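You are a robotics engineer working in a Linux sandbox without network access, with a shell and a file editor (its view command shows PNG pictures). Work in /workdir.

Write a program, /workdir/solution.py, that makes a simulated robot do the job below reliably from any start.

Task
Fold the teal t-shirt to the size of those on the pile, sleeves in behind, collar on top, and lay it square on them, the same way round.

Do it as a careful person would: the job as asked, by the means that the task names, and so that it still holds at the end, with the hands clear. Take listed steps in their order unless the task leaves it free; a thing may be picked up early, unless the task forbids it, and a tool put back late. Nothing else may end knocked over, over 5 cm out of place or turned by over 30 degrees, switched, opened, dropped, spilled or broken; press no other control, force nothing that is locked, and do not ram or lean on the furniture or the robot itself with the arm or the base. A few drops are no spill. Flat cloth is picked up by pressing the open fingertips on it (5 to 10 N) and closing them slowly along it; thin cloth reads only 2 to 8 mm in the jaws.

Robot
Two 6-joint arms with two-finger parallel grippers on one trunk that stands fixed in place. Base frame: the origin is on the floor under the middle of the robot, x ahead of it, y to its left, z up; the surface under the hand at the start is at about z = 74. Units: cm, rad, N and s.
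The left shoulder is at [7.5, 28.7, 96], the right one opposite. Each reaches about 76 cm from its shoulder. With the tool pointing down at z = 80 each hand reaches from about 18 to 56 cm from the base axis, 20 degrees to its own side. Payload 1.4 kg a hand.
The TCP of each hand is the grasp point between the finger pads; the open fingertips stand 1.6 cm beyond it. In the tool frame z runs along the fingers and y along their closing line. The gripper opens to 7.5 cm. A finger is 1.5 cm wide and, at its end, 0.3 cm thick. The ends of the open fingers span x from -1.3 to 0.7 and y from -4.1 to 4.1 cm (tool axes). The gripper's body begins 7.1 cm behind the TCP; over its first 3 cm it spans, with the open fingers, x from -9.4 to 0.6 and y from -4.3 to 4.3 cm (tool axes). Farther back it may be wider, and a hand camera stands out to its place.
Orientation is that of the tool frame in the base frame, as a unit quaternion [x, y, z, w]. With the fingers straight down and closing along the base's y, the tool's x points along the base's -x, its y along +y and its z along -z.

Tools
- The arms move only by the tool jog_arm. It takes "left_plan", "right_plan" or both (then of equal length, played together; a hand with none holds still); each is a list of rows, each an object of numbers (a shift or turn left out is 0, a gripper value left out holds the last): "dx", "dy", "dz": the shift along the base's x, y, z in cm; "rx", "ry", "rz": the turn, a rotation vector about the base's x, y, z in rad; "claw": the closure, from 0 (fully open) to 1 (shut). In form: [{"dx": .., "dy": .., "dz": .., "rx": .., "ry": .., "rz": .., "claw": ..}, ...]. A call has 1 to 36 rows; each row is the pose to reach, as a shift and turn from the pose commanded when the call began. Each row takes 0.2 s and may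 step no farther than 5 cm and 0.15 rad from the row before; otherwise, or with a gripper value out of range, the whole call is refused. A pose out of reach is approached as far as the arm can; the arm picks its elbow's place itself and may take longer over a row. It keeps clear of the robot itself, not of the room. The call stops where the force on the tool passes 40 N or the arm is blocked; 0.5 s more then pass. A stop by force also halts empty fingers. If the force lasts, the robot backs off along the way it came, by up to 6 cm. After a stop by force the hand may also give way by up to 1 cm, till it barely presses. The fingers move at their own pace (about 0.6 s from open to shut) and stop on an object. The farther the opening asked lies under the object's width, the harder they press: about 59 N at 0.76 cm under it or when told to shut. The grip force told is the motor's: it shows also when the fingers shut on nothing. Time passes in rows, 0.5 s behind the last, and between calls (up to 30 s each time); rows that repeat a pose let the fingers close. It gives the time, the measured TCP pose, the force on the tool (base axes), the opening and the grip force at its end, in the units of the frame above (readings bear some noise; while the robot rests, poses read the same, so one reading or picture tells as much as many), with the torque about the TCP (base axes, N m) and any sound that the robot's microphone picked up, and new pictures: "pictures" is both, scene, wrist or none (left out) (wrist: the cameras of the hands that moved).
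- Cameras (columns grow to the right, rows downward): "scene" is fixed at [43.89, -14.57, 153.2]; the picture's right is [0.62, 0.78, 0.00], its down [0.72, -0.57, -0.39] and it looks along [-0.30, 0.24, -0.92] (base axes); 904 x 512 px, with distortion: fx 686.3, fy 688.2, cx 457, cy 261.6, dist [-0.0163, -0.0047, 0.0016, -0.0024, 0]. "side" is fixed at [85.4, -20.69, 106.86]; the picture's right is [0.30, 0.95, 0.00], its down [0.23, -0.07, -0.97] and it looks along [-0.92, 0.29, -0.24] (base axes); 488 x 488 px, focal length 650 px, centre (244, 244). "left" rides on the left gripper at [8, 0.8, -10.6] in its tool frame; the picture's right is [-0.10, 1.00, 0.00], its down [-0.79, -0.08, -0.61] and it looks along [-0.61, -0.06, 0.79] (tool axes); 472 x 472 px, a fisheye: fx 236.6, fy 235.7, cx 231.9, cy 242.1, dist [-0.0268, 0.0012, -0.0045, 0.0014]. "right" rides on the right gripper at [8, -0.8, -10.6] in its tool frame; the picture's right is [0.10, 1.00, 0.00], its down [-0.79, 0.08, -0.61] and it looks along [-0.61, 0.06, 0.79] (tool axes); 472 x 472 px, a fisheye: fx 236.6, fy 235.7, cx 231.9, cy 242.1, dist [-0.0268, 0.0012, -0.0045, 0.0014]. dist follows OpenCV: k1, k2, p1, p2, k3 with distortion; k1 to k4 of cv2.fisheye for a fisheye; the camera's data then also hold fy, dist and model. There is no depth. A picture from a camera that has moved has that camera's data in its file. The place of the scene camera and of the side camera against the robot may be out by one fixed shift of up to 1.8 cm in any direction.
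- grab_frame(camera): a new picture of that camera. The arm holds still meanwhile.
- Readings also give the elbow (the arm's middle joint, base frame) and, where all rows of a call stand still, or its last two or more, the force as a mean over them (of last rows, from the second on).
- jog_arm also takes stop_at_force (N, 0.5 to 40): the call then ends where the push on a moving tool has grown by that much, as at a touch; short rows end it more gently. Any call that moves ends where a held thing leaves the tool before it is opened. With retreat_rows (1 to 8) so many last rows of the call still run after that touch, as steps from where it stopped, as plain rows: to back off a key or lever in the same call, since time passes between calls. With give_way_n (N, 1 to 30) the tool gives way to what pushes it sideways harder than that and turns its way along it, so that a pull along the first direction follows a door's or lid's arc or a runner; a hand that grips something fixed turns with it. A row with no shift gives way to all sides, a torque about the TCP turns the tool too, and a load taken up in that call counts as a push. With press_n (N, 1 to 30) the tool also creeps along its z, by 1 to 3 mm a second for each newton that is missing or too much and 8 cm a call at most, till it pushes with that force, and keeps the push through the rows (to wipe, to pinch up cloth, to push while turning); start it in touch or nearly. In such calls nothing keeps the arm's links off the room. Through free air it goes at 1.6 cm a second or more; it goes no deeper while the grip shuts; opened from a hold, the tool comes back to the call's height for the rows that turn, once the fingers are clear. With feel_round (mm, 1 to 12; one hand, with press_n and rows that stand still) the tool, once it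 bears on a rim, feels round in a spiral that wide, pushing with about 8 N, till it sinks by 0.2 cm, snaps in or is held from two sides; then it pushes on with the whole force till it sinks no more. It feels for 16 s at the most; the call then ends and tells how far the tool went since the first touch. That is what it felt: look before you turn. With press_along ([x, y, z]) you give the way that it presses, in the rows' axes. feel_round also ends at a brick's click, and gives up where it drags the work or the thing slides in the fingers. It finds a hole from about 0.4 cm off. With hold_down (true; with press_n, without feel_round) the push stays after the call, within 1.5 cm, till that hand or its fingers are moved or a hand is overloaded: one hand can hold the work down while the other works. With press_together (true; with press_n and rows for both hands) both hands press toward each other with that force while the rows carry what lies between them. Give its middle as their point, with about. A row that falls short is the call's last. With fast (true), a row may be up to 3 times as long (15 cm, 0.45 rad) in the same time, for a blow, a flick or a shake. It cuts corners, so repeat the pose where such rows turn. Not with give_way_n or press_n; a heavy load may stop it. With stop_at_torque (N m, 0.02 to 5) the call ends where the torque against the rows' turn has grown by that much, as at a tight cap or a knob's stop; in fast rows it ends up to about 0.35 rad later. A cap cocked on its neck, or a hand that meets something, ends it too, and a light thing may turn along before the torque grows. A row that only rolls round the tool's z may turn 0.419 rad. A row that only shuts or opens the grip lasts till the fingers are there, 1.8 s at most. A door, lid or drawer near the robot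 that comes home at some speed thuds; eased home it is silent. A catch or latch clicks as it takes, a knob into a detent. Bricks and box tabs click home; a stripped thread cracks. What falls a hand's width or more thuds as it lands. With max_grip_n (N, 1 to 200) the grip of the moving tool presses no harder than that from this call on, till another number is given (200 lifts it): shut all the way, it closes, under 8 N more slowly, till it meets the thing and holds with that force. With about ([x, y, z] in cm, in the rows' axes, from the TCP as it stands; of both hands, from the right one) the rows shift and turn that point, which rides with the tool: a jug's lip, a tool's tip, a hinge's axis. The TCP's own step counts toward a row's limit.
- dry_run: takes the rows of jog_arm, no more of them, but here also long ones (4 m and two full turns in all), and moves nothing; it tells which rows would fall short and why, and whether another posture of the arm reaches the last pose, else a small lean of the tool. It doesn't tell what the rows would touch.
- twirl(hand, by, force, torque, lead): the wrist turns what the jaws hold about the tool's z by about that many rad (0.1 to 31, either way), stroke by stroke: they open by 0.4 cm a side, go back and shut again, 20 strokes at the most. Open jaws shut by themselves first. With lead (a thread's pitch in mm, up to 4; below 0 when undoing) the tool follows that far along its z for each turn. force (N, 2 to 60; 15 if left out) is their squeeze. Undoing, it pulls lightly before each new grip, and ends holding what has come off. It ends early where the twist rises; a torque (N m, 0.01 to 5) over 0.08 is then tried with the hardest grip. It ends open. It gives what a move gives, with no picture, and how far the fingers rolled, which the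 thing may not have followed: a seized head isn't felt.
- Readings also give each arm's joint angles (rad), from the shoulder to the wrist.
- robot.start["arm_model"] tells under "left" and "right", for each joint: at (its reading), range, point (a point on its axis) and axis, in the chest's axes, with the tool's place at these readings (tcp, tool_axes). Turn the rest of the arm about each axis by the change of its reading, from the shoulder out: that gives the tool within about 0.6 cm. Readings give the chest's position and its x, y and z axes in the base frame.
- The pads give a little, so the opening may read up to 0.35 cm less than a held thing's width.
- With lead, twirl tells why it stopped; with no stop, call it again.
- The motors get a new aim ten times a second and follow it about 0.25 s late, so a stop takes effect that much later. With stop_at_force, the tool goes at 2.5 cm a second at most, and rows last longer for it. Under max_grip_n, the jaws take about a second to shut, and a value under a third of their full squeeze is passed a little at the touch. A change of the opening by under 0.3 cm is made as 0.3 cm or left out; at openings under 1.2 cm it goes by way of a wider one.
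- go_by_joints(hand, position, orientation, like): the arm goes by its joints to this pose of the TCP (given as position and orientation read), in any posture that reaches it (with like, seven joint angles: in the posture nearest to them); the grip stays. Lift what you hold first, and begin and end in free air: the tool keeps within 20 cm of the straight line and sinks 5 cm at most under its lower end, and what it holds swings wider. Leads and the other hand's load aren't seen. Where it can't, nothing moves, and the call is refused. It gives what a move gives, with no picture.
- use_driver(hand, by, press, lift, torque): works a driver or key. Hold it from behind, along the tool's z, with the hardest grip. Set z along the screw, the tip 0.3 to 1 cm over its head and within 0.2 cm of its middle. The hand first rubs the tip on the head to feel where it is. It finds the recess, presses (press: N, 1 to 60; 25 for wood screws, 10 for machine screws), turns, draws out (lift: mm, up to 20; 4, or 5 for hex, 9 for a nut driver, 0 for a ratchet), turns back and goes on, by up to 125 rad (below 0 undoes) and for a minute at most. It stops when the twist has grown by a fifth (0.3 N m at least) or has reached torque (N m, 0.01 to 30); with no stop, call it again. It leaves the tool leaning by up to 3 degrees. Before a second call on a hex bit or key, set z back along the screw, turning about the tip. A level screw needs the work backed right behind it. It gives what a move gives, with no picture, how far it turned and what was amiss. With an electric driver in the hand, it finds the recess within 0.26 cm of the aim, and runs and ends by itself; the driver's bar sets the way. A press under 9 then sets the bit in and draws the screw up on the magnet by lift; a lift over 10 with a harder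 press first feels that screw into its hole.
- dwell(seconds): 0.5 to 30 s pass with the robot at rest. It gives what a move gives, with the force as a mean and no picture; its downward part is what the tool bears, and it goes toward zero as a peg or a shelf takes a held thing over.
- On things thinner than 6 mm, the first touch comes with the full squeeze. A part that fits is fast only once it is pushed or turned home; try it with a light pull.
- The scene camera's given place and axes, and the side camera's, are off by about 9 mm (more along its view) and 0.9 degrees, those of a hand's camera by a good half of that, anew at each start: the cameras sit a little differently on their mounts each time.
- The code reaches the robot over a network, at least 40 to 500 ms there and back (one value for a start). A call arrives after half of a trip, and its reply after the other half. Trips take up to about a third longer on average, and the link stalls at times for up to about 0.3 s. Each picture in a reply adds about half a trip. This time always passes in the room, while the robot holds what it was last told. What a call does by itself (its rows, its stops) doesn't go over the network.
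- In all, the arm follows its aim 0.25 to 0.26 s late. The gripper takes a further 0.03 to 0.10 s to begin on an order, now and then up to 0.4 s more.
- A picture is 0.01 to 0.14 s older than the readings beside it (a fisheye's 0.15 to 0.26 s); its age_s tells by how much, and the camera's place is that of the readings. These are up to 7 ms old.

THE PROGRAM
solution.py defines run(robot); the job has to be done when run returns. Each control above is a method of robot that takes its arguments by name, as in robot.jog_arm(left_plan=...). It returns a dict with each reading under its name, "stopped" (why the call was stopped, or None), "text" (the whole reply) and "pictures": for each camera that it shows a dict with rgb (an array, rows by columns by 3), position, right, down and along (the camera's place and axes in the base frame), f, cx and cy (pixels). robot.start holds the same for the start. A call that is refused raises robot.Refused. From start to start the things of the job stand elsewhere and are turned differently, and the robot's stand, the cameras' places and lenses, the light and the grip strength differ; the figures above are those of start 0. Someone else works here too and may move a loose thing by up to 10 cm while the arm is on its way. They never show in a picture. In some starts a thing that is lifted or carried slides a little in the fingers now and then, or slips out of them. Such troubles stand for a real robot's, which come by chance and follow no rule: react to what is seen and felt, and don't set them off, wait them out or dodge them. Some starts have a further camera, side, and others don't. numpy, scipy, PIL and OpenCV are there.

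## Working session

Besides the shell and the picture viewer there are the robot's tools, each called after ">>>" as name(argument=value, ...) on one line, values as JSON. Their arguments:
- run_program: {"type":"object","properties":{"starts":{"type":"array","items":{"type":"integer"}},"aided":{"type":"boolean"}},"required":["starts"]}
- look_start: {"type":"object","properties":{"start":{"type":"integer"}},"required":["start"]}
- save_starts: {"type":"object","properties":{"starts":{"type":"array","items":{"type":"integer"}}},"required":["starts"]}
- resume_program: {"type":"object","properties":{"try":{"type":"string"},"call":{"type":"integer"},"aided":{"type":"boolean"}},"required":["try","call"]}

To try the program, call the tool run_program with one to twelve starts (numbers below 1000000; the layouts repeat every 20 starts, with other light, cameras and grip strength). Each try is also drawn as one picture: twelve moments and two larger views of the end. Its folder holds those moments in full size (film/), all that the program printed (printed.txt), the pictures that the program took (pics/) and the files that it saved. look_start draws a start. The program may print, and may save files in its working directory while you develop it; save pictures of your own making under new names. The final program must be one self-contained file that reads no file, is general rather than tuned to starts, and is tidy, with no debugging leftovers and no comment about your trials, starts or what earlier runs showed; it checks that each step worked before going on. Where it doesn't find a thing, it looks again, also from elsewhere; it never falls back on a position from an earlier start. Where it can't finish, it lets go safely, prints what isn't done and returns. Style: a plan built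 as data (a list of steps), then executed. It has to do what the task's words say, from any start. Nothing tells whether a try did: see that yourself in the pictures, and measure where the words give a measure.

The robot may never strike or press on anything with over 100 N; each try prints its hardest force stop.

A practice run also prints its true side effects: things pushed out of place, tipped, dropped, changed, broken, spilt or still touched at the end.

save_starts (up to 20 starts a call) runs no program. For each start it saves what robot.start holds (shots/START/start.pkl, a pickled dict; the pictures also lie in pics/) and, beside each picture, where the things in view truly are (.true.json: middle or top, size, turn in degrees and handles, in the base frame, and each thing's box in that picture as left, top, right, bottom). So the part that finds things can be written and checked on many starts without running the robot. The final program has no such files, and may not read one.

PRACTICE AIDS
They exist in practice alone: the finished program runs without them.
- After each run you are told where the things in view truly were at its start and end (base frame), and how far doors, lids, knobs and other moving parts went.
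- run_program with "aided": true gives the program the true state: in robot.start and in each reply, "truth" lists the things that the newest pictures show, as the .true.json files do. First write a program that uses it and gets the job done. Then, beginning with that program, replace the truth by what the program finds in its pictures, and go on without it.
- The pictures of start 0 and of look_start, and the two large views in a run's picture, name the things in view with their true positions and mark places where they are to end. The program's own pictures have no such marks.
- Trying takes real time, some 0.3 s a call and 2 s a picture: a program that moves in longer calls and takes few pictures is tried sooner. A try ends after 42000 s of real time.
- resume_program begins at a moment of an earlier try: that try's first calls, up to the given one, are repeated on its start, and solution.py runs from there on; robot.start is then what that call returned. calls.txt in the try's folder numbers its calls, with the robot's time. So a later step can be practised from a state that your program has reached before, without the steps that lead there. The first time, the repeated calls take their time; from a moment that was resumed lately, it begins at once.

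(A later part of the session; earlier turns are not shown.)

```bash
cd /workdir; ls; wc -l src/*; cat src/a_head.py src/b_view.py
```

```text
__pycache__
dev
old
pics
runs
shots
solution.py
src
start0
view
   61 src/a_head.py
  149 src/b_view.py
  290 src/c_arm.py
  128 src/d_shape.py
  591 src/e_job.py
 1219 total
"""Fold the teal t-shirt and lay it on the pile.

Lengths are in cm in the robot's base frame, angles in degrees unless noted.
"""
import re
from contextlib import suppress
from functools import partial
from typing import Callable, NamedTuple

import cv2
import numpy as np
from scipy.optimize import least_squares
from scipy.spatial import cKDTree
from scipy.spatial.transform import Rotation

HANDS = ("left", "right")
TABLE = 74.0                # height of the table top
OPEN = 7.5                  # widest opening of a gripper
TIP = 1.6                   # the fingertips stand this far beyond the TCP


class Trouble(Exception):
    """A step did not work."""


class PastMending(Trouble):
    """A step did not work, and another try cannot put that right."""


class OutOfReach(Trouble):
    """An arm cannot get there."""


def unit(vector):
    return np.asarray(vector, float) / np.linalg.norm(vector)


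def at(xy, z):
    return np.array([xy[0], xy[1], z], float)


def bearing(vector):
    return float(np.degrees(np.arctan2(vector[1], vector[0])))


def wrap(angle):
    return (angle + 180) % 360 - 180


def toward(angle):
    return np.array([np.cos(np.radians(angle)), np.sin(np.radians(angle))])


def turn_matrix(vector):
    return cv2.Rodrigues(np.asarray(vector, float))[0]


def turn_vector(matrix):
    return Rotation.from_matrix(matrix).as_rotvec()


# ------------------------------------------------------------------ cameras

MAP_ORIGIN = np.array([8.0, -66.0])     # the table as a picture from above:
MAP_SIZE = (300, 460)                   # columns run along x, rows along y
MAP_SCALE = 4.0                         # pixels per cm
MAP_XY = MAP_ORIGIN + np.stack(np.meshgrid(*map(np.arange, MAP_SIZE)), -1) / MAP_SCALE


def tealness(rgb):
    """About 3.5 on the teal shirt and -1 on the table; a colour cast shifts both alike."""
    red, green, blue = np.moveaxis(rgb.astype(np.float32), -1, 0)
    return np.where(blue < 1.35 * green + 5, (green - red) / (green + red + 30) / 0.085, 0)


def teal(colours, seen):
    """Which pixels of a map show the teal shirt."""
    value = tealness(colours) * seen
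    return value > max(1, np.percentile(np.r_[value[value > 1], 0], 85) - 3)


def yellowness(rgb):
    """Over 1 on the top shirt of the pile, but not on its print."""
    red, green, blue = np.moveaxis(rgb.astype(np.float32), -1, 0)
    return np.where((red > 0.9 * green) & (green > 0.64 * red), (green - blue) / (green + blue + 40) / 0.22, 0)


class View:
    """A picture of a hand's fisheye camera, with the tool's pose as it was read."""

    def __init__(self, picture, tcp, tool, opening):
        self.rgb = np.asarray(picture["rgb"])
        self.focal = np.array([picture["f"], picture.get("fy", picture["f"])])
        self.centre = np.array([picture["cx"], picture["cy"]])
        self.dist = np.asarray(picture["dist"], float)
        self.axes = np.array([picture[name] for name in ("right", "down", "along")], float)
        self.place = np.array(picture["position"], float)
        self.tcp, self.tool, self.opening = tcp, tool, opening
        self.edges, self.lengths = self.room_edges()

    def stretch(self, angle):
        return 1 + sum(k * angle ** (2 * i + 2) for i, k in enumerate(self.dist[:4]))

    def pixels(self, points):
        local = (points - self.place) @ self.axes.T
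        radius = np.hypot(local[..., 0], local[..., 1]) + 1e-9
        angle = np.minimum(np.arctan2(radius, local[..., 2]), 1.4)
        return self.centre + self.focal * local[..., :2] * (angle * self.stretch(angle) / radius)[..., None]

    def rays(self, pixels):
        flat = (pixels - self.centre) / self.focal
        radius = np.linalg.norm(flat, axis=-1, keepdims=True) + 1e-9
        angle = radius
        for _ in range(5):
            angle = radius / self.stretch(angle)
        return np.concatenate([flat / radius * np.sin(angle), np.cos(angle)], -1) @ self.axes

    def clear(self, rays, margin=0.35):
        """Which rays lie in the picture's circle and pass by the hand's own gripper."""
        local, eye = rays @ self.tool, (self.place - self.tcp) @ self.tool
        reach = eye[0] / np.maximum(-local[..., 0], 1e-3)
        side, depth = np.abs(eye[1] + reach * local[..., 1]), eye[2] + reach * local[..., 2]
        shut = (OPEN - self.opening) / 2
        outer = np.interp(depth, [-9.0, -8.8, -6.5, -4.8, -0.5, 2.3], [1.8, 4.2, 6.6, 6.6, 4.9, 4.2])
        inner = np.interp(depth, [-5.9, -5.7, 0.0, 2.3], [-9.0, 2.5, 3.4, 3.9])
        hidden = ((depth < 2.3 + margin) & (side > inner - shut - margin)
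                  & (side < outer - shut * (depth > -6.5) + margin))
        return ~hidden & (rays @ self.axes[2] > np.cos(1.06))

    def fingertip(self, guess):
        """The pixel of the dark finger's point near a guessed pixel."""
        column, row = np.round(guess).astype(int)
        patch = cv2.GaussianBlur(self.rgb[row - 26:row + 40, column - 26:column + 27, 1], (0, 0), 0.6)
        patch = cv2.resize(patch, None, fx=3, fy=3, interpolation=cv2.INTER_CUBIC).astype(float)
        dark, light = np.percentile(patch[-30:], 15), np.percentile(patch[:90], 30)
        count, labels = cv2.connectedComponents((patch <= dark + 0.4 * abs(light - dark)).astype(np.uint8))
        rows, columns = np.nonzero(labels == 1 + np.bincount(labels[-1], minlength=count)[1:].argmax())
        point = [columns[rows < rows.min() + 6].mean(), rows.min()]
        return np.array([column - 26, row - 26]) + (np.array(point) - 1) / 3

    def mount(self):
        """The camera's place in the tool frame, from where it sees the open fingertips; or None."""
        half = self.opening / 2 + 0.15
        tips = self.tcp + np.array([[0.65, -half, TIP], [0.65, half, TIP]]) @ self.tool.T
        rays = self.rays(np.array([self.fingertip(guess) for guess in self.pixels(tips)]))
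        across = [np.eye(3) - np.outer(ray, ray) for ray in rays]
        place = np.linalg.solve(across[0] + across[1], across[0] @ tips[0] + across[1] @ tips[1])
        if np.linalg.norm(across[0] @ (tips[0] - place)) > 0.09 or np.linalg.norm(place - self.place) > 2.2:
            return None
        return (place - self.tcp) @ self.tool

    def room_edges(self):
        """Rays to both ends of the straight edges that belong to neither gripper nor shirts."""
        grey = cv2.GaussianBlur(cv2.cvtColor(self.rgb, cv2.COLOR_RGB2GRAY).astype(np.float32), (0, 0), 0.9)
        found = cv2.createLineSegmentDetector(cv2.LSD_REFINE_STD, 1.0).detect(np.uint8(np.sqrt(grey * 255)))[0]
        ends = np.zeros((0, 2, 2)) if found is None else found.reshape(-1, 2, 2).astype(float)
        length = np.linalg.norm(ends[:, 0] - ends[:, 1], axis=1)
        middle = ends.mean(1)
        cloth = cv2.dilate(np.uint8(tealness(cv2.blur(self.rgb, (5, 5))) > 2), np.ones((15, 15)))
        column, row = np.clip(middle.astype(int), 0, np.array(grey.shape[::-1]) - 1).T
        keep = (length > 9) & self.clear(self.rays(middle), 1.2) & (cloth[row, column] == 0)
        return self.rays(ends[keep]), length[keep]

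    def tilt(self, guess, spread):
        """The turn (a rotation vector) that makes the room's edges run along the base's axes.

        It is sought within about `spread` degrees of the guess. Also gives how well it is known.
        """
        normals = np.cross(self.edges[:, 0], self.edges[:, 1])
        normals /= np.linalg.norm(normals, axis=1, keepdims=True)
        middles = self.edges.sum(1) / np.linalg.norm(self.edges.sum(1), axis=1, keepdims=True)
        lever = np.sqrt(np.maximum(1 - middles ** 2, 0.05))
        noise = (np.radians(0.25) + 0.25 / self.lengths)[:, None]
        prior = np.radians(spread) ** -2

        steps = np.radians(spread) * np.linspace(-2.1, 2.1, 13)
        trials = np.stack(np.meshgrid(steps, steps, steps), -1).reshape(-1, 3)
        miss = np.abs(normals @ Rotation.from_rotvec(guess + trials).as_matrix().transpose(0, 2, 1)) / lever
        votes = np.exp(-(miss.min(2) / (noise[:, 0] + np.radians(0.8))) ** 2) @ self.lengths
        turn = guess + trials[np.argmax((votes + 1) * (1 - 0.02 * prior * (trials ** 2).sum(1)))]

        for slack in np.radians([1.0, 0.7, 0.5, 0.3, 0.15, 0, 0, 0]):
            turned = normals @ turn_matrix(turn).T
            miss = turned / lever
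            weight = (noise + slack) ** -2 / (1 + (miss / (1.5 * (noise + slack))) ** 2) ** 2
            weight *= np.abs(miss) == np.abs(miss).min(1, keepdims=True)
            hessian, slope = prior * np.eye(3), prior * (turn - guess)
            for axis in range(3):
                rate = np.cross(turned, np.eye(3)[axis]) / lever[:, [axis]]
                hessian += (rate * weight[:, [axis]]).T @ rate
                slope += rate.T @ (weight[:, axis] * miss[:, axis])
            turn = turn - np.linalg.solve(hessian, slope)
        return turn, np.sqrt(np.diag(np.linalg.inv(hessian)))

    def put_right(self, shift, turn, mount):
        """Shift and turn the tool's pose as read, and set the camera on its true mount."""
        self.tcp = self.tcp + shift
        self.tool, self.axes = turn_matrix(turn) @ self.tool, self.axes @ turn_matrix(turn).T
        self.place = self.tcp + self.tool @ mount

    def from_above(self, height):
        """The map's colours as if all lay at this height, and which of its pixels are in sight."""
        points = np.dstack([MAP_XY, np.full(MAP_XY.shape[:2], height)])
        pixels = self.pixels(points).astype(np.float32)
        rays = (points - self.place) / np.linalg.norm(points - self.place, axis=-1, keepdims=True)
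        inside = (pixels > 1).all(-1) & (pixels < np.array(self.rgb.shape[1::-1]) - 2).all(-1)
        colours = cv2.remap(self.rgb, pixels[..., 0], pixels[..., 1], cv2.INTER_LINEAR)
        return colours, inside & self.clear(rays)
```

```bash
cd /workdir; cat src/c_arm.py src/d_shape.py
```

```text
# ------------------------------------------------------------------ arms

class Goal(NamedTuple):
    """Where the point between the fingertips is to be, and what the hand does there."""
    tip: np.ndarray
    tool: np.ndarray
    opening: float
    force: np.ndarray = np.zeros(3)     # N, that the hand puts on what it touches

    def moved(self, shift, **changes):
        return self._replace(tip=self.tip + shift, **changes)


def pointing(yaw, lean=0.0, heading=None):
    """The tool's axes. At yaw 0 the fingers close along y; they lean out toward the heading."""
    hinge = at(toward((yaw if heading is None else heading) - 90), 0)
    return turn_matrix(np.radians(lean) * hinge) @ turn_matrix([0, 0, np.radians(yaw)]) @ np.diag([-1.0, 1, -1])


def between(first, second, part):
    turn = turn_matrix(part * turn_vector(second.tool @ first.tool.T))
    return Goal(first.tip + part * (second.tip - first.tip), turn @ first.tool,
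                second.opening, first.force + part * (second.force - first.force))


def short_of(pose, before, gap):
    """The TCP and the tool's axes so many cm short of a pose, on the way from the one before."""
    part = min(gap / (np.linalg.norm(before[0] - pose[0]) + 1e-6), 1)
    return pose[0] + part * (before[0] - pose[0]), turn_matrix(part * turn_vector(before[1] @ pose[1].T)) @ pose[1]


class Arm:
    """One arm: its kinematics, its joints' friction and what its camera tells of its readings' errors."""

    JOINTS = [0, 1, 3, 4, 5, 6]
    LAG_UP = np.array([0.005, 0.021, 0.014, 0.027, 0.019, 0.02])     # rad that a joint trails its aim
    LAG_DOWN = np.array([0.005, 0.030, 0.021, 0.027, 0.019, 0.02])
    STIFFNESS = np.array([8000, 8000, 8000, 1000, 1000, 1000])       # N cm / rad
    BENT = 1.05                                                      # rad; a straighter elbow is not accurate
    OFF_JOINTS = [0, 3, 4, 5]                                        # whose readings may be off
    ERROR_SPREAD = np.radians([0.4, 3.0, 1.5, 2.5, 0.5, 0.5])        # of these, and of the camera's tilt
    DROOP = 0.04                                                     # rad that the wrist gives under a level tool

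    def __init__(self, name, start):
        self.name = name
        model = {key: np.array(value, float) for key, value in start["arm_model"][name].items()}
        chest, axes = np.array(start["chest position"], float), np.array(start["chest axes"], float)
        self.zero, self.limits = model["at"][self.JOINTS], model["range"][self.JOINTS] + [0.012, -0.012]
        self.limits[2, 0] = 0.36                                     # never a straight elbow
        self.points = chest + model["point"][self.JOINTS] @ axes
        self.axes = np.array([unit(axis) for axis in model["axis"][self.JOINTS] @ axes])
        self.home = chest + model["tcp"] @ axes, Rotation.from_matrix((model["tool_axes"] @ axes).T).as_matrix()
        self.mounts, self.tilts, self.errors, self.zeroed = [], [], np.zeros(6), np.zeros((3, 6))
        self.ahead = self.solve(Goal(at(self.points[0] + [30, 0, 0], TABLE + 10), pointing(0), 0), self.zero)[0]
        self.zeroed = self.forward(self.ahead)[2]
        self.read(start)
        self.rest()

    def read(self, reply):
        self.tcp = np.array(reply[self.name + "_position"], float)
        self.tool = Rotation.from_quat(reply[self.name + "_orientation"]).as_matrix()
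        self.opening = float(reply[self.name + "_grip_width"])
        self.force = np.array(reply[self.name + "_wrist_force"], float)
        self.joints = np.array(reply[self.name + "_joint angles"], float)[self.JOINTS]

    def rest(self):
        """Take it that the arm aims at where it stands."""
        self.aim, self.lag = (self.tcp, self.tool), np.zeros(6)
        self.goal = Goal(*self.truly(self.joints)[:2], 0.0 if self.opening < 1 else self.opening)

    def miss(self):
        """How far the fingertips are from their goal."""
        return self.truly(self.joints)[0] - self.goal.tip

    def take_stock(self):
        """In free air: if the hand stands off its goal, the robot's aim is another than was taken."""
        if np.linalg.norm(self.miss()) > 1.2:
            self.aim = self.forward(self.joints + self.lag)[:2]

    def forward(self, joints):
        """The TCP, the tool's axes, and how both go with each joint."""
        turn, shift, points, axes = np.eye(3), np.zeros(3), [], []
        for point, axis, angle in zip(self.points, self.axes, joints - self.zero):
            points.append(turn @ point + shift)
            axes.append(turn @ axis)
            turn = turn @ turn_matrix(axis * angle)
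            shift = points[-1] - turn @ point
        tcp = turn @ self.home[0] + shift
        return tcp, turn @ self.home[1], np.cross(axes, tcp - points).T, np.array(axes).T

    def truly(self, joints):
        """As forward, but for the fingertips and with the errors of the readings put right.

        The wrist's errors turn the tool; they also shift it, except where the arm points straight ahead.
        """
        tcp, tool, moves, turns = self.forward(joints)
        lean = tool[:2, 2] @ unit((tcp - self.points[0])[:2])
        tcp = tcp + (moves - self.zeroed)[:, 3:] @ self.errors[1:4] + moves[:, 3] * self.DROOP * lean
        tool = turn_matrix(turns[:, self.OFF_JOINTS] @ self.errors[:4]) @ tool
        return tcp + TIP * tool[:, 2], tool, moves, turns

    def solve(self, goal, joints):
        """The joint readings at which the hand is truly at the goal, and by how many cm and degrees it misses."""
        low, high = self.limits[:, 0] + self.LAG_DOWN, self.limits[:, 1] - self.LAG_UP
        for _ in range(40):
            tip, tool, moves, turns = self.truly(joints)
            miss = np.r_[goal.tip - tip, 5 * turn_vector(goal.tool @ tool.T)]
            rates = np.vstack([moves, 5 * turns])
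            step = np.linalg.solve(rates.T @ rates + 0.3 * np.eye(6), rates.T @ miss)
            rates[:, ((joints <= low) & (step < 0)) | ((joints >= high) & (step > 0))] = 0
            step = np.linalg.solve(rates.T @ rates + 0.3 * np.eye(6), rates.T @ miss)
            joints = np.clip(joints + step * min(1, 0.3 / (np.abs(step).max() + 1e-9)), low, high)
            if np.abs(step).max() < 3e-4:
                break
        return joints, np.linalg.norm(miss[:3]), np.degrees(np.linalg.norm(miss[3:]) / 5)

    def reachable(self, goal):
        joints, miss, twist = self.solve(goal, self.ahead)
        if miss > 0.2 or twist > 1.5 or joints[2] < 0.7 * self.BENT:
            raise OutOfReach(f"the {self.name} hand cannot reach {np.round(goal.tip)}")
        return goal

    def upright(self, tip, yaw, opening, lean=0):
        """A goal with level fingertips, turned and leaning no more than it takes to reach the place."""
        out = bearing(tip - self.points[0])
        way = np.sign((out - yaw + 180) % 360 - 180)
        for more, turn in sorted(((more, turn) for more in range(0, 41 - lean, 4) for turn in range(0, 41, 10)),
                                 key=lambda pair: pair[0] + 0.8 * pair[1]):
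            goal = Goal(tip, pointing(yaw + way * turn, lean + more), opening)
            joints, miss, twist = self.solve(goal, self.ahead)
            if miss < 0.2 and twist < 1.5 and joints[2] > self.BENT:
                return goal
        raise OutOfReach(f"the {self.name} hand cannot reach {np.round(tip)}")

    def leaning(self, tip, yaw, least=0, most=45, heading=None):
        """A goal for shut fingers, leaning (out from the shoulder) no more than it takes to reach the place."""
        out, joints = bearing(tip - self.points[0]) if heading is None else heading, self.ahead
        for lean in range(int(least), most + 1, 5):
            goal = Goal(tip, pointing(yaw, lean, out), 0.0)
            joints, miss, twist = self.solve(goal, joints)
            if miss < 0.2 and twist < 1.5 and joints[2] > self.BENT - lean / 130:
                return goal
        raise OutOfReach(f"the {self.name} hand cannot reach {np.round(tip)}")

    def aims(self, goals):
        """The poses to command, so that the soft, sticking joints bring the hand through these goals.

        Also gives by how much the joints trail their aim at the end.
        """
        joints, moved, lag, result = self.joints, self.joints, self.lag, []
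        for goal in goals:
            joints = self.solve(goal, joints)[0]
            going = np.abs(joints - moved) > 0.003
            lag = np.where(going, np.where(joints > moved, self.LAG_UP, -self.LAG_DOWN), lag)
            moved = np.where(going, joints, moved)
            press = goal.force @ self.forward(joints)[2] / self.STIFFNESS
            result.append((*self.forward(np.clip(joints + lag + press, *self.limits.T))[:2], goal.opening))
        return result, lag

    def plan(self, aims):
        """Aims as the rows of a call."""
        return [dict(zip(("dx", "dy", "dz", "rx", "ry", "rz", "claw"), map(float, (
            *(tcp - self.aim[0]), *turn_vector(tool @ self.aim[1].T), np.clip(1 - opening / OPEN, 0, 1)))))
            for tcp, tool, opening in aims]

    def view(self, picture, strict=False):
        """The picture with its true pose; it also improves what is known of the arm's errors.

        If strict, gives None where the room's edges do not agree with the pose.
        """
        view = View(picture, self.tcp, self.tool, self.opening)
        mount = view.mount() if self.opening > 3 else None
        if mount is not None:
            self.mounts.append(mount)
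        _, tool, _, turns = self.forward(self.joints)
        rates = np.c_[turns[:, self.OFF_JOINTS], tool[:, :2]]
        tilt, doubt = view.tilt(np.zeros(3), 3.5)
        if strict and len(self.tilts) > 1 and (np.abs(tilt - rates @ self.errors) > np.radians(1.6) + 2 * doubt).any():
            return None
        self.tilts.append((rates, tilt, doubt))
        design, seen, doubt = (np.concatenate(part) for part in zip(*self.tilts))
        doubt = np.radians(0.3) + 2 * doubt
        for tolerance in (99, 3, 1.5, 1.5):
            weight = doubt ** -2 / (1 + ((design @ self.errors - seen) / (tolerance * doubt)) ** 2)
            self.errors = np.linalg.solve((design.T * weight) @ design + np.diag(self.ERROR_SPREAD ** -2),
                                          (design.T * weight) @ seen)
        mount = np.median(self.mounts, 0) if self.mounts else (view.place - view.tcp) @ view.tool
        tip, true_tool = self.truly(self.joints)[:2]
        shift = tip - TIP * true_tool[:, 2] - self.forward(self.joints)[0]
        view.put_right(shift, view.tilt(rates @ self.errors, 0.3)[0], mount)
        return view


class Hands:
    """Moves both arms along paths of goals."""

    def __init__(self, robot):
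        self.robot = robot
        self.arms = {name: Arm(name, robot.start) for name in HANDS}

    def __getitem__(self, name):
        return self.arms[name]

    def in_steps(self, paths, last, step, turn):
        """The paths from these goals on, the hands in step, by about so many cm and rad at a time."""
        fine, last = {name: [] for name in paths}, dict(last)
        for goals in zip(*paths.values()):
            count = max(max(np.linalg.norm(goal.tip - last[name].tip) / step,
                            np.linalg.norm(turn_vector(goal.tool @ last[name].tool.T)) / turn, 1)
                        for name, goal in zip(paths, goals))
            count = int(np.ceil(count - 0.05))
            for name, goal in zip(paths, goals):
                fine[name] += [between(last[name], goal, (i + 1) / count) for i in range(count)]
                last[name] = goal
        return fine

    def move(self, paths, step=3.5, wait=0):
        """Go through the goals of each path, by about `step` cm a row."""
        fine = self.in_steps(paths, {name: self[name].goal for name in paths}, step, 0.115)
        aims, lags = zip(*(self[name].aims(goals + goals[-1:] * wait) for name, goals in fine.items()))
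        rows, short = [dict(zip(paths, row)) for row in zip(*aims)], 0
        while rows:
            rows = self.in_rows(rows)
            done, gap = self.jog(rows[:36])
            rows, short = rows[done:], short + (gap > 0)
            if gap > 3 or short > 5:
                raise OutOfReach("a move fell short")
        for (name, goals), lag in zip(paths.items(), lags):
            self[name].goal, self[name].lag = goals[-1], lag

    def in_rows(self, aims):
        """The rows of (TCP, tool, opening) for each hand, with no step longer than the robot takes."""
        last, rows = {name: self[name].aim for name in aims[0]}, []
        for row in aims:
            steps = {name: (tcp - last[name][0], turn_vector(tool @ last[name][1].T), opening)
                     for name, (tcp, tool, opening) in row.items()}
            count = 1 + int(max(max(np.linalg.norm(shift) / 4.95, np.linalg.norm(turn) / 0.147)
                                for shift, turn, _ in steps.values()))
            for part in np.arange(1, count + 1) / count:
                rows.append({name: (last[name][0] + part * shift, turn_matrix(part * turn) @ last[name][1], opening)
                             for name, (shift, turn, opening) in steps.items()})
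            last = row
        return rows

    def jog(self, rows):
        """One call. Gives how many rows it took, and by how many cm the last of them fell short."""
        plans = {name + "_plan": self[name].plan([row[name] for row in rows]) for name in rows[0]}
        try:
            reply = self.robot.jog_arm(**plans)
        except self.robot.Refused as refusal:
            raise Trouble(f"a move was refused: {refusal}") from refusal
        short = re.findall(r"(left|right) hand out of reach.*?\(row (\d+):.*?short by ([\d.]+) cm", reply["text"])
        short and note("short", text=[line for line in reply["text"].splitlines() if "approached" in line])
        done = max((int(row) for _, row, _ in short), default=len(rows))
        gaps = {name: float(gap) + 0.01 for name, _, gap in short}
        for name, arm in self.arms.items():
            arm.read(reply)
            if name in rows[0] and reply["stopped"]:
                arm.rest()
            elif name in rows[0]:
                arm.aim = short_of(rows[done - 1][name], rows[done - 2][name] if done > 1 else arm.aim,
                                   gaps.get(name, 0))
        if reply["stopped"]:
            raise Trouble(f"a move was stopped: {reply['stopped']}")
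        return done, max(gaps.values(), default=0)

    def can_do(self, paths):
        """Whether the arms can go through these goals without meeting each other or the body."""
        fine = self.in_steps(paths, {name: goals[0] for name, goals in paths.items()}, 6.5, 0.4)
        aims = {name: self[name].aims(goals)[0] for name, goals in fine.items()}
        for first in range(0, min(map(len, aims.values())), 36):
            text = self.robot.dry_run(**{name + "_plan": self[name].plan(aims[name][first:first + 36])
                                         for name in paths})["text"]
            note("dry", text=text[:400])
            if "fall short" in text:
                return False
        return True

    def view(self, name):
        """A picture of that hand's camera, taken when the wrist has come to rest."""
        for strict in (True, True, False):
            view = self[name].view(self.robot.grab_frame(camera=name)["pictures"][name], strict)
            if view:
                return view
            note("retake")
            reply = self.robot.dwell(seconds=0.5)
            for arm in self.arms.values():
                arm.read(reply)


# ------------------------------------------------------------------ shapes

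class Frame(NamedTuple):
    """Flat coordinates on a garment: s runs along the angle, t to the right of it."""
    origin: np.ndarray
    angle: float

    def axes(self):
        return np.array([toward(self.angle), toward(self.angle - 90)])

    def point(self, s, t):
        return self.origin + np.array([s, t]) @ self.axes()

    def local(self, points):
        return (points - self.origin) @ self.axes().T


class Outline:
    """A patch on the map."""

    def __init__(self, contour, mask, seen):
        self.mask = cv2.drawContours(np.zeros(seen.shape, np.uint8), [contour], 0, 1, -1) > 0
        holes = cv2.findContours(np.uint8(self.mask & (mask == 0)), cv2.RETR_EXTERNAL, cv2.CHAIN_APPROX_NONE)[0]
        hole = max(holes, key=cv2.contourArea, default=np.zeros((0, 1, 2), np.int32))
        self.print = MAP_ORIGIN + hole[:, 0] / MAP_SCALE
        self.points = MAP_ORIGIN + contour[:, 0] / MAP_SCALE
        self.area = self.mask.sum() / MAP_SCALE ** 2
        self.centre = MAP_XY[self.mask].mean(0)
        cut_off = cv2.dilate(np.uint8(~seen), np.ones((5, 5)), borderValue=1)[contour[:, 0, 1], contour[:, 0, 0]] > 0
        self.hidden = cut_off.mean()
        self.edge = self.points[~cut_off]

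    @classmethod
    def all_of(cls, mask, seen):
        """The patches of the mask, the largest first."""
        mask = cv2.morphologyEx(np.uint8(mask & seen), cv2.MORPH_OPEN, np.ones((3, 3)))
        contours = cv2.findContours(mask, cv2.RETR_EXTERNAL, cv2.CHAIN_APPROX_NONE)[0]
        return [cls(contour, mask, seen) for contour in sorted(contours, key=cv2.contourArea, reverse=True)
                if cv2.contourArea(contour) > 20 * MAP_SCALE ** 2]

    def hull_sides(self):
        """The straight sides of the convex hull, as pairs of ends, anticlockwise."""
        hull = cv2.approxPolyDP(cv2.convexHull(np.float32(self.points)), 0.45, True)[:, 0].astype(float)
        return list(zip(hull, np.roll(hull, -1, 0)))

    def box(self, angle):
        """The rectangle of the outline, turned about by the angle: its middle as a frame, its length and width."""
        best = None
        for trial in angle + np.arange(-44, 45, 1.0):
            local = Frame(self.centre, trial).local(self.points)
            low, high = np.percentile(local, [4, 96], axis=0)
            misfit = np.minimum(np.abs(np.c_[local - low, local - high]).min(1), 1.5).mean()
            if best is None or misfit < best[0]:
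                best = misfit, Frame(Frame(self.centre, trial).point(*(low + high) / 2), trial), *(high - low)
        return best[1:]


def corner(local, s, t):
    """The point that lies farthest in the direction (s, t)."""
    return local[np.argmax(local @ [s, t])]


def fit_line(points, angle):
    """A frame along the line through most of the points, pointing about along the angle."""
    dx, dy, x, y = cv2.fitLine(np.float32(points), cv2.DIST_HUBER, 0.2, 0.01, 0.01)[:, 0]
    return Frame(np.array([x, y], float), angle + (bearing([dx, dy]) - angle + 90) % 180 - 90)


def free_depth(colours, seen, shirt):
    """From which x to which x the table is clear in front of the robot."""
    colours = cv2.blur(colours, (3, 3)).astype(float) + 4
    tint, light = np.log(colours[..., 0] / colours[..., 2]), colours[..., 1]
    near = cv2.dilate(np.uint8(shirt.mask), np.ones((9, 9))) > 0
    ring = (cv2.dilate(np.uint8(shirt.mask), np.ones((33, 33))) > 0) & ~near & seen
    bare = (np.abs(tint - np.median(tint[ring]) - 0.1) < 0.42) & (light > 0.3 * np.median(light[ring]))
    band = seen & (np.abs(MAP_XY[..., 1]) < 17)
    taken = ((~bare & ~near & band).sum(0) > 0.3 * band.sum(0)) | (band.sum(0) < 40)
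    xs = MAP_XY[0, :, 0]
    return (xs[taken & (xs < shirt.centre[0])].max(initial=xs[0]),
            xs[taken & (xs > shirt.centre[0])].min(initial=xs[-1]))


def find_shirt(colours, seen, farthest):
    patches = Outline.all_of(teal(colours, seen) & (MAP_XY[..., 0] < farthest + 3.5), seen)
    return patches[0] if patches and patches[0].area > 150 else None


def find_pile(colours, seen):
    """The yellow patch that is a rectangle and bears a print."""
    for patch in Outline.all_of(yellowness(colours) > 1, seen):
        if 250 < patch.area < 500 and patch.area > 0.85 * np.prod(cv2.minAreaRect(np.float32(patch.points))[1]):
            if print_on(patch, colours) is not None:
                return patch
    return None


def print_on(patch, colours):
    """The middle of the round, orange print on a yellow patch, or None."""
    inner = cv2.erode(np.uint8(patch.mask), np.ones((13, 13))) > 0
    redness = cv2.GaussianBlur((colours[..., 0] + 1.0) / (colours[..., 1] + 1.0), (0, 0), 1.5)
    for spot in Outline.all_of(redness > np.percentile(redness[inner], [40, 93]).mean(), inner):
        if spot.area > 0.8 * np.pi * cv2.minEnclosingCircle(np.float32(spot.points))[1] ** 2:
            return spot.centre
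    return None


def slip_of(view, outline, spot, height):
    """By how much a hand above the spot is truly off from where it is taken to be, against the outline.

    Also gives the share of the edges near the spot that do not agree with the outline.
    """
    colours, seen = view.from_above(height)
    edge = np.concatenate([patch.edge for patch in Outline.all_of(teal(colours, seen), seen)] + [np.zeros((0, 2))])
    edge = edge[np.linalg.norm(edge - spot[:2], axis=1) < 16][::2]
    if len(edge) < 15:
        return np.zeros(3), 1.0
    known, rays = cKDTree(np.r_[outline.points, outline.print]), (edge - view.place[:2]) / (view.place[2] - spot[2])
    weights = np.exp(-(np.linalg.norm(edge - spot[:2], axis=1) / 12) ** 2)

    def gaps(slip):
        return known.query(edge + slip[:2] + rays * slip[2])[0]

    trials = [np.array([x, y, 0.0]) for x in range(-5, 6) for y in range(-5, 6)]
    guess = min(trials, key=lambda slip: np.minimum(gaps(slip), 1.5) @ weights + 0.2 * np.linalg.norm(slip))
    slip = least_squares(lambda slip: np.r_[weights * gaps(slip), slip * [0.15, 0.15, 0.5]], guess + 0.05,
                         bounds=([-6, -6, -1.5], [6, 6, 1.5]), loss="soft_l1", f_scale=0.25).x
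    return slip, float((gaps(slip) > 1.0) @ weights / weights.sum())
```

```bash
cd /workdir; sed -n 1,300p src/e_job.py
```

```text
# ------------------------------------------------------------------ the job

UP = np.array([0, 0, 1.0])
SIDES = {"left": -1, "right": 1}    # on which side of the shirt each hand holds it
PILE_TOP = TABLE + 4.2
PRESS = 7.0                         # N on the fingertips while they pinch
NOTHING = 0.07                      # fingers shut farther than this hold no cloth
TOLERANCE = 2.5                     # of the folded shirt's size and edges against the pile's
BULGE = np.array([-0.8, 0.6])       # how much longer and wider than it is the soft, folded shirt looks

LEFT_PARKED = Goal(np.array([33.0, 36, 93]), pointing(-30, 5), OPEN)
SHIRT_VIEWS = [Goal(np.array([30.0, -3, 101]), pointing(5, 22), OPEN),
               Goal(np.array([36.0, -7, 99]), pointing(22, 22), OPEN),
               Goal(np.array([36.0, -14, 99]), pointing(0, 22), OPEN)]
FOLDED_VIEWS = [Goal(np.array([32.0, -1, 99]), pointing(5, 13), OPEN),
                Goal(np.array([28.0, -8, 101]), pointing(0, 10), OPEN)] + SHIRT_VIEWS
PILE_VIEWS = [Goal(np.array([34.0, -37, 99]), pointing(0, 15), OPEN),
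              Goal(np.array([38.0, -30, 100]), pointing(-10, 22), OPEN),
              Goal(np.array([30.0, -44, 100]), pointing(0, 14), OPEN),
              Goal(np.array([30.0, -22, 100]), pointing(0, 14), OPEN)]

# Coming down on the cloth: height, share of the press.
DESCENT = [(2.5, 0), (1.5, 0), (0.8, 0), (0.3, 0), (-0.1, 0), (-0.1, 0.33), (-0.1, 0.67), (-0.1, 1)]
# Letting go, so that the held end falls over forward: how far on, height.
BRUSH = [(0.5, 0), (1.2, 0), (2.0, 0.2), (3.5, 0.8), (2.5, 9)]

# Laying the shirt out, for the near hem corner and the near shoulder: ahead of the near edge's place, height, lean.
LAYING = {"left": [(18.8, 24, 25), (26.8, 39.5, 50), (26.8, 39.5, 50), (24.8, 31, 40), (6.8, 16.5, 10),
                   (-3.6, 5.4, 0), (-0.45, 3.9, 0), (1.7, 1.8, 0)],
          "right": [(21.1, 23, 25), (29.1, 38.5, 50), (29.1, 38.5, 50), (27.1, 28, 40), (9.1, 11.5, 10),
                    (3.1, 3, 0), (2.4, 2, 0), (2.1, 1.6, 0)]}
HEM_FOLD, SLEEVE_FOLD = 19.6, 19.1      # how far from the near edge the hem and the sleeve are folded over

# Bringing the shoulders over: short of their place, height, share of the turning over, share of the last pose.
OVER = [(24, 17, 0.35, 0), (16.2, 17, 0.57, 0), (7.5, 10, 0.8, 0.2), (2.9, 5, 0.92, 0.8), (0, 2.8, 1, 1)]
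# The last pose of each hand: beyond the hem, away from the robot, more lean.
SHOULDERS_DOWN = {"left": (1.5, 0.4, 20), "right": (0.8, 0.5, -13)}
# Ways to do it, the best first: how far out the hands swing; yaw and lean of each hand as it pinches.
HALVING_WAYS = [(outward, *hands) for outward in (0, 2, 4) for hands in (((-70, 20), (72, 24)), ((-85, 28), (80, 20)))]

# Pushing the pile: height of the fingertips, and the leans to try.
PUSH_HEIGHT, PUSH_LEANS = 0.9, [(4,), (15,)]

# Pinching the halved shirt, so that the outer finger scoops up the hidden hem: in from the hem's end,
# in from its side, how much the opening exceeds twice that, roll of the hand.
HOLD = {"left": (1.7, 2.5, 1.8, 0), "right": (1.9, 2.25, 0.8, 5)}
GATHERED, TENSION = 0.8, 2.5            # cm that a pinch takes from the shirt's width; N that keep it taut
# How the hands point as they lay it down: heading and least lean of the left; share of its lean that the
# right keeps while the shirt hangs. The first leaves the shirt smoothest, the last leaves the arms most room.
POINTINGS = [(-82, 29, 0.4), (-70, 34, 0.3), (-58, 38, 0.25)]
RIGHT_LEAN = (34.5, 36.2), (22, 34)     # at these x; leaning more, the hand meets the body with its camera
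# Ways to carry it, the best first: how much farther in the left hand pinches; how much sooner the shirt
# is let down; how the hands point there; yaw and lean of each hand as it pinches.
CARRY_WAYS = [(*way, *aims, *hands) for way in ((0, 0), (0, 2.5), (1.2, 0)) for aims in POINTINGS for hands in (
    ((-160, 28), (-15, 24)), ((-160, 18), (-15, 24)), ((-170, 20), (-10, 28)), ((-145, 20), (-25, 28)))]
AHEAD, ASIDE, SKEW, TWIST, TWIST0 = 0.5, 0.1, 0.03, 0.12, 6.0
DRAWN, NEAREST_HUNG = 4, 19.5           # how far it is drawn over the pile; least x where it hangs clear of the body
# Letting it down: share of the way still to go, height as a share of what hangs, how far it still hangs.
LANDING = [(0.945, 0.95, 1), (0.645, 0.78, 1), (0.31, 0.57, 0.6), (0.09, 0.40, 0.3), (0, 0.2, 0.1)]
# Letting go on the pile: forward, outward, height.
SLIP_OUT = [(0.6, 2.2, 0.65), (0.9, 3.2, 0.95), (1.2, 4.2, 1.75), (1.2, 4.5, 10)]


def require(condition, fault, kind=Trouble):
    if not condition:
        raise kind(fault)


def above(frame):
    """A station from which to look down on a folded shirt."""
    return Goal(at(np.clip(frame.origin - [5, 0], [28, -46], [40, -10]), 100), pointing(0, 14), OPEN)


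def glide(start, end, part):
    """A frame on the arc from one frame to the other."""
    turn, chord = end.angle - start.angle, end.origin - start.origin
    way = np.linalg.norm(chord) * toward(bearing(chord) + (part - 1) * turn / 2)
    return Frame(start.origin + part * way, start.angle + part * turn)


def arch(start, end, rise):
    """Goals from one place over to the other, as high as the cloth in the hand allows."""
    return [between(start, end, part).moved(UP * rise * (1 - abs(2 * part - 1) ** 1.5))
            for part in np.linspace(0, 1, 9)[1:]]


def brushed(path, way, opening=3.5):
    """The path, and then goals that open the fingers and brush the held end over, along the way."""
    return path + [path[-1].moved(at(far * way, high), opening=opening) for far, high in BRUSH]


def crossed(arm, tip, yaw, turned=0.0, more=0.0):
    """A goal for a hand that holds one of two corners side by side: the hands lean past each other.

    The more the corners have turned from lying along x to lying along y, the less that is needed.
    """
    out = (tip - arm.points[0])[:2]
    if arm.name == "left":
        least = more + np.interp(np.linalg.norm(out), [30, 58], [30, 48 - 10 * turned])
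        return arm.leaning(tip, yaw, least, 70, min(bearing(out), -65 - 1.1 * more))
    return arm.leaning(tip, yaw, more + 28 * (1 - turned), 60, 78 + turned * (bearing(out) - 78))


class Job:
    """What is known of the scene, and the steps of the work with their checks."""

    def __init__(self, robot):
        self.hands = Hands(robot)
        for name in HANDS:
            if name in robot.start["pictures"]:
                self.hands[name].view(robot.start["pictures"][name])
        self.room = -np.inf, np.inf     # from which x to which x the table is clear
        self.seen = None                # the last map: its colours, and what of it was in sight
        self.shirt = None               # the shirt's outline
        self.pile = self.size = None    # a frame from the pile's middle toward its collar; its length and width
        self.hem = None                 # a frame from the middle of the hem, before it was covered; its width
        self.home = None                # that frame before the pile was slid
        self.beneath = None             # that frame in the shirt's, once the shirt hides the pile

    # -------------------------------------------------------------- looking

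    def survey(self, what, find, height, stations):
        """Look from one station after another till the whole thing is in sight."""
        colours, seen = np.zeros(MAP_XY.shape[:2] + (3,), np.uint8), np.zeros(MAP_XY.shape[:2], bool)
        found = None
        for station in stations:
            self.hands.move({"left": [LEFT_PARKED], "right": [station]}, step=4.5, wait=1)
            for name in HANDS:
                self.hands[name].take_stock()
            new, sight = self.hands.view("right").from_above(height)
            kept = seen & (bool(found) | ~sight)
            colours, seen = np.where(kept[..., None], colours, new), kept | sight
            found = find(colours, seen)
            if found and found.hidden < 0.01:
                break
        require(found and found.hidden < 0.1, f"the {what} is not in sight")
        self.seen = colours, seen
        return found

    def look_at_shirt(self, height, stations):
        self.shirt = self.survey("shirt", partial(find_shirt, farthest=self.room[1]), height, stations)

    def look_at_pile(self):
        stations = ([above(self.pile)] if self.pile else []) + PILE_VIEWS
        if self.beneath:
            self.look_at_shirt(PILE_TOP + 1.3, stations)
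            box = self.shirt.box(self.pile.angle)[0]
            self.pile = Frame(box.point(*self.beneath.origin), box.angle + self.beneath.angle)
        else:
            outline = self.survey("pile", find_pile, PILE_TOP - 1.2, stations)
            box, *size = outline.box(bearing(outline.centre - print_on(outline, self.seen[0])))
            self.pile, self.size = Frame(box.point(0.6, -0.15), box.angle - 1.3), np.array(size) + [1.2, 0.8]
        note("pile", pile=self.pile, size=self.size)

    def shirt_frame(self):
        """A frame along the shirt's folded near edge, from the collar toward the hem, and the outline in it."""
        s, t = Frame(self.shirt.centre, 90).local(self.shirt.points).T
        edge = fit_line(self.shirt.points[(s > s.min() + 7) & (s < s.max() - 4) & (t < 0)], 90)
        frame = Frame(edge.point(edge.local(self.shirt.points)[:, 0].min(), 0), edge.angle)
        return frame, frame.local(self.shirt.points)

    def collar_end(self):
        """A frame from the foot of the halved shirt's print, and places across it where the chest ends too soon."""
        box = self.shirt.box(90)[0]
        frame = Frame(box.point(box.local(self.shirt.print)[:, 0].min(), 0), box.angle)
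        s, t = frame.local(self.shirt.points).T
        places = np.linspace(-7, 7, 8)
        ends = np.array([s[np.abs(t - place) < 0.8].max(initial=0) for place in places])
        note("collar", ends=ends)
        return frame, places[ends < 13.6]

    # -------------------------------------------------------------- handling

    def first_possible(self, plan, choices, pinching=True):
        """The paths of the first choice that the arms can follow."""
        for choice in choices:
            try:
                paths = plan(*choice)
            except OutOfReach:
                note("unreachable", choice=choice)
                continue
            if self.hands.can_do({name: [path[0].moved(6 * UP), path[0]._replace(force=-PRESS * UP)] * pinching + path
                                  for name, path in paths.items()}):
                note("chosen", choice=choice)
                return paths
        raise OutOfReach("the arms cannot get there together")

    def aim_at(self, grips, height):
        """Look at these places on the shirt from close above. Gives the shift that puts each hand right."""
        self.hands.move({name: [goal.moved(6 * UP)] for name, goal in grips.items()}, step=4.5, wait=1)
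        shifts = {}
        for name, goal in grips.items():
            slip, doubt = slip_of(self.hands.view(name), self.shirt, goal.tip, height)
            note("slip", name=name, slip=slip, doubt=doubt, goal=goal)
            require(doubt < 0.55 and np.linalg.norm(slip[:2]) < 3.5, "the shirt is not where it was seen")
            shifts[name] = at(-slip, 0)
        return shifts

    def pinch(self, grips):
        """Come down from close above till the open fingertips press on the cloth, and shut them."""
        self.hands.move({name: [goal.moved(z * UP, force=-part * PRESS * UP) for z, part in DESCENT]
                         for name, goal in grips.items()}, step=2.0)
        for _ in range(4):
            light = [name for name in grips if self.hands[name].force[2] < PRESS]
            if light:
                self.hands.move({name: [self.hands[name].goal.moved(-0.4 * UP)] for name in light})
        self.hands.move({name: [self.hands[name].goal._replace(opening=0.0)] for name in grips}, wait=4)
        note("held", widths={name: self.hands[name].opening for name in grips})
        require(all(self.hands[name].opening > NOTHING for name in grips), "the fingers shut on nothing")

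    def let_go(self, paths):
        """Open the fingers, and only then follow the paths.

        The hands first stop pulling against each other: if one let go sooner, the other would drag the cloth.
        """
        goals = {name: self.hands[name].goal for name in paths}
        if len(goals) > 1:
            line = at(unit((goals["left"].tip - goals["right"].tip)[:2]), 0)
            gaps = [self.hands[name].miss() @ line for name in HANDS]
            ease = max(gaps[1] - gaps[0], 0) / 2
            goals = {name: goal.moved(SIDES[name] * ease * line, force=0 * UP) for name, goal in goals.items()}
        self.hands.move({name: [goal, goal, goal._replace(opening=paths[name][0].opening)]
                         for name, goal in goals.items()}, wait=1)
        self.hands.move(paths, step=3)

    def handle(self, paths, height, legs, steer=None):
        """Pinch the cloth at the first goal of each path, follow it in legs of (goals, cm a row), and let go.

        Before the last leg, `steer` may give a shift for the rest of the way.
        If the cloth slips or a hand is stopped, what is still held is laid down: where it was, or,
        in the last leg, where it was to go.
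        """
        shifts = self.aim_at({name: path[0] for name, path in paths.items()}, height)
        paths = {name: [goal.moved(shifts[name]) for goal in path] for name, path in paths.items()}
        self.pinch({name: path[0] for name, path in paths.items()})
        done = 1
        for number, (count, step) in enumerate(legs, 1):
            if steer and number == len(legs):
                shift = steer()
                paths = {name: [goal.moved(shift) for goal in path] for name, path in paths.items()}
            try:
                self.hands.move({name: path[done:done + count] for name, path in paths.items()}, step)
            except Trouble:
                self.hands.move({name: path[done + count - 1:] if number == len(legs) else
                                 path[done - 1:0:-1] + [path[0].moved(2 * UP, opening=0.0)]
                                 for name, path in paths.items()})
                raise
            done += count
        self.let_go({name: path[done:] for name, path in paths.items()})

    def clear_hands(self):
        """Open the hands where they are, and lift them."""
        goals = {name: self.hands[name].goal for name in HANDS}
        goals = {name: goal._replace(opening=max(goal.opening, 3.5), force=0 * UP) for name, goal in goals.items()}
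        with suppress(Trouble):
            self.hands.move({name: [goal, goal, goal.moved(UP * max(TABLE + 15 - goal.tip[2], 0))]
                             for name, goal in goals.items()})

    def push_pile(self, end):
        """Push the pile's side with the flat of the right hand's fingers, till its frame is there."""
        arm, start, turn = self.hands["right"], self.pile, end.angle - self.pile.angle
        along, across = Frame(start.origin, start.angle + turn / 2).local(end.origin)
        side, half = -np.sign(across), self.size[1] / 2
        s = np.clip(side * (half * along / across + 90 * np.radians(turn) / abs(across)), -6.2, 6.2)

        def goal(lean, part, gap, z):
            frame = glide(start, end, part)
            tip, out = at(frame.point(s, side * (half + 0.6 + gap)), TABLE + z), frame.angle - 90 * side
            for forward in np.radians(np.arange(0, 41, 2)):
                tool = turn_matrix(forward * at(frame.axes()[1], 0)) @ pointing(out, lean, out + 180)
                opening = 0.8 / max(np.sin(forward), 0.8 / OPEN)    # both fingers have to stay low
                with suppress(OutOfReach):
                    return arm.reachable(Goal(tip + UP * np.sin(forward) * opening / 2, tool, opening))
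            raise OutOfReach("the right hand cannot reach the pile's side")

        stages = [(0, 3, 10), (0, 3, 1.9), (0, 1.5, 1.4)]
        stages += [(part, 0, PUSH_HEIGHT) for part in np.linspace(0, 1, 2 + int(abs(across) / 3))]
        stages += [(1, 2.5, 1.8), (1, 3, 11)]
        path = self.first_possible(lambda lean: {"right": [goal(lean, *stage) for stage in stages]},
                                   PUSH_LEANS, pinching=False)["right"]
        self.home = self.home or start
        note("push", start=start, end=end, s=s, openings=[goal.opening for goal in path])
        self.hands.move({"right": path[:2]}, step=4)
        self.hands.move({"right": path[2:]}, step=1.5)
        self.pile = end

    def slide_pile(self, misfit):
        """Push the pile sideways along arcs, as long as that makes the misfit of its frame much less."""
        for _ in range(3):
            self.look_at_pile()
            origin, angle = self.pile
            ends = [(abs(far) + 0.2 * abs(turn) + 0.3 * abs(drift),
                     Frame(origin + far * toward(angle + turn / 2 + 90 + drift), angle + turn))
                    for far in range(-28, 29) for drift in range(-10, 11, 5) for turn in range(-60, 61, 4)
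                    if abs(far) > 1 and abs(9.5 * np.tan(np.radians(drift)) + 90 * np.radians(turn) / abs(far)) < 9]
            end = min(ends, key=lambda end: end[0] + 8 * misfit(end[1]))[1]
            note("handy", now=self.pile, bad=misfit(self.pile), end=end, then=misfit(end))
            if misfit(self.pile) < misfit(end) + 1.5:
                return
            self.push_pile(end)
```

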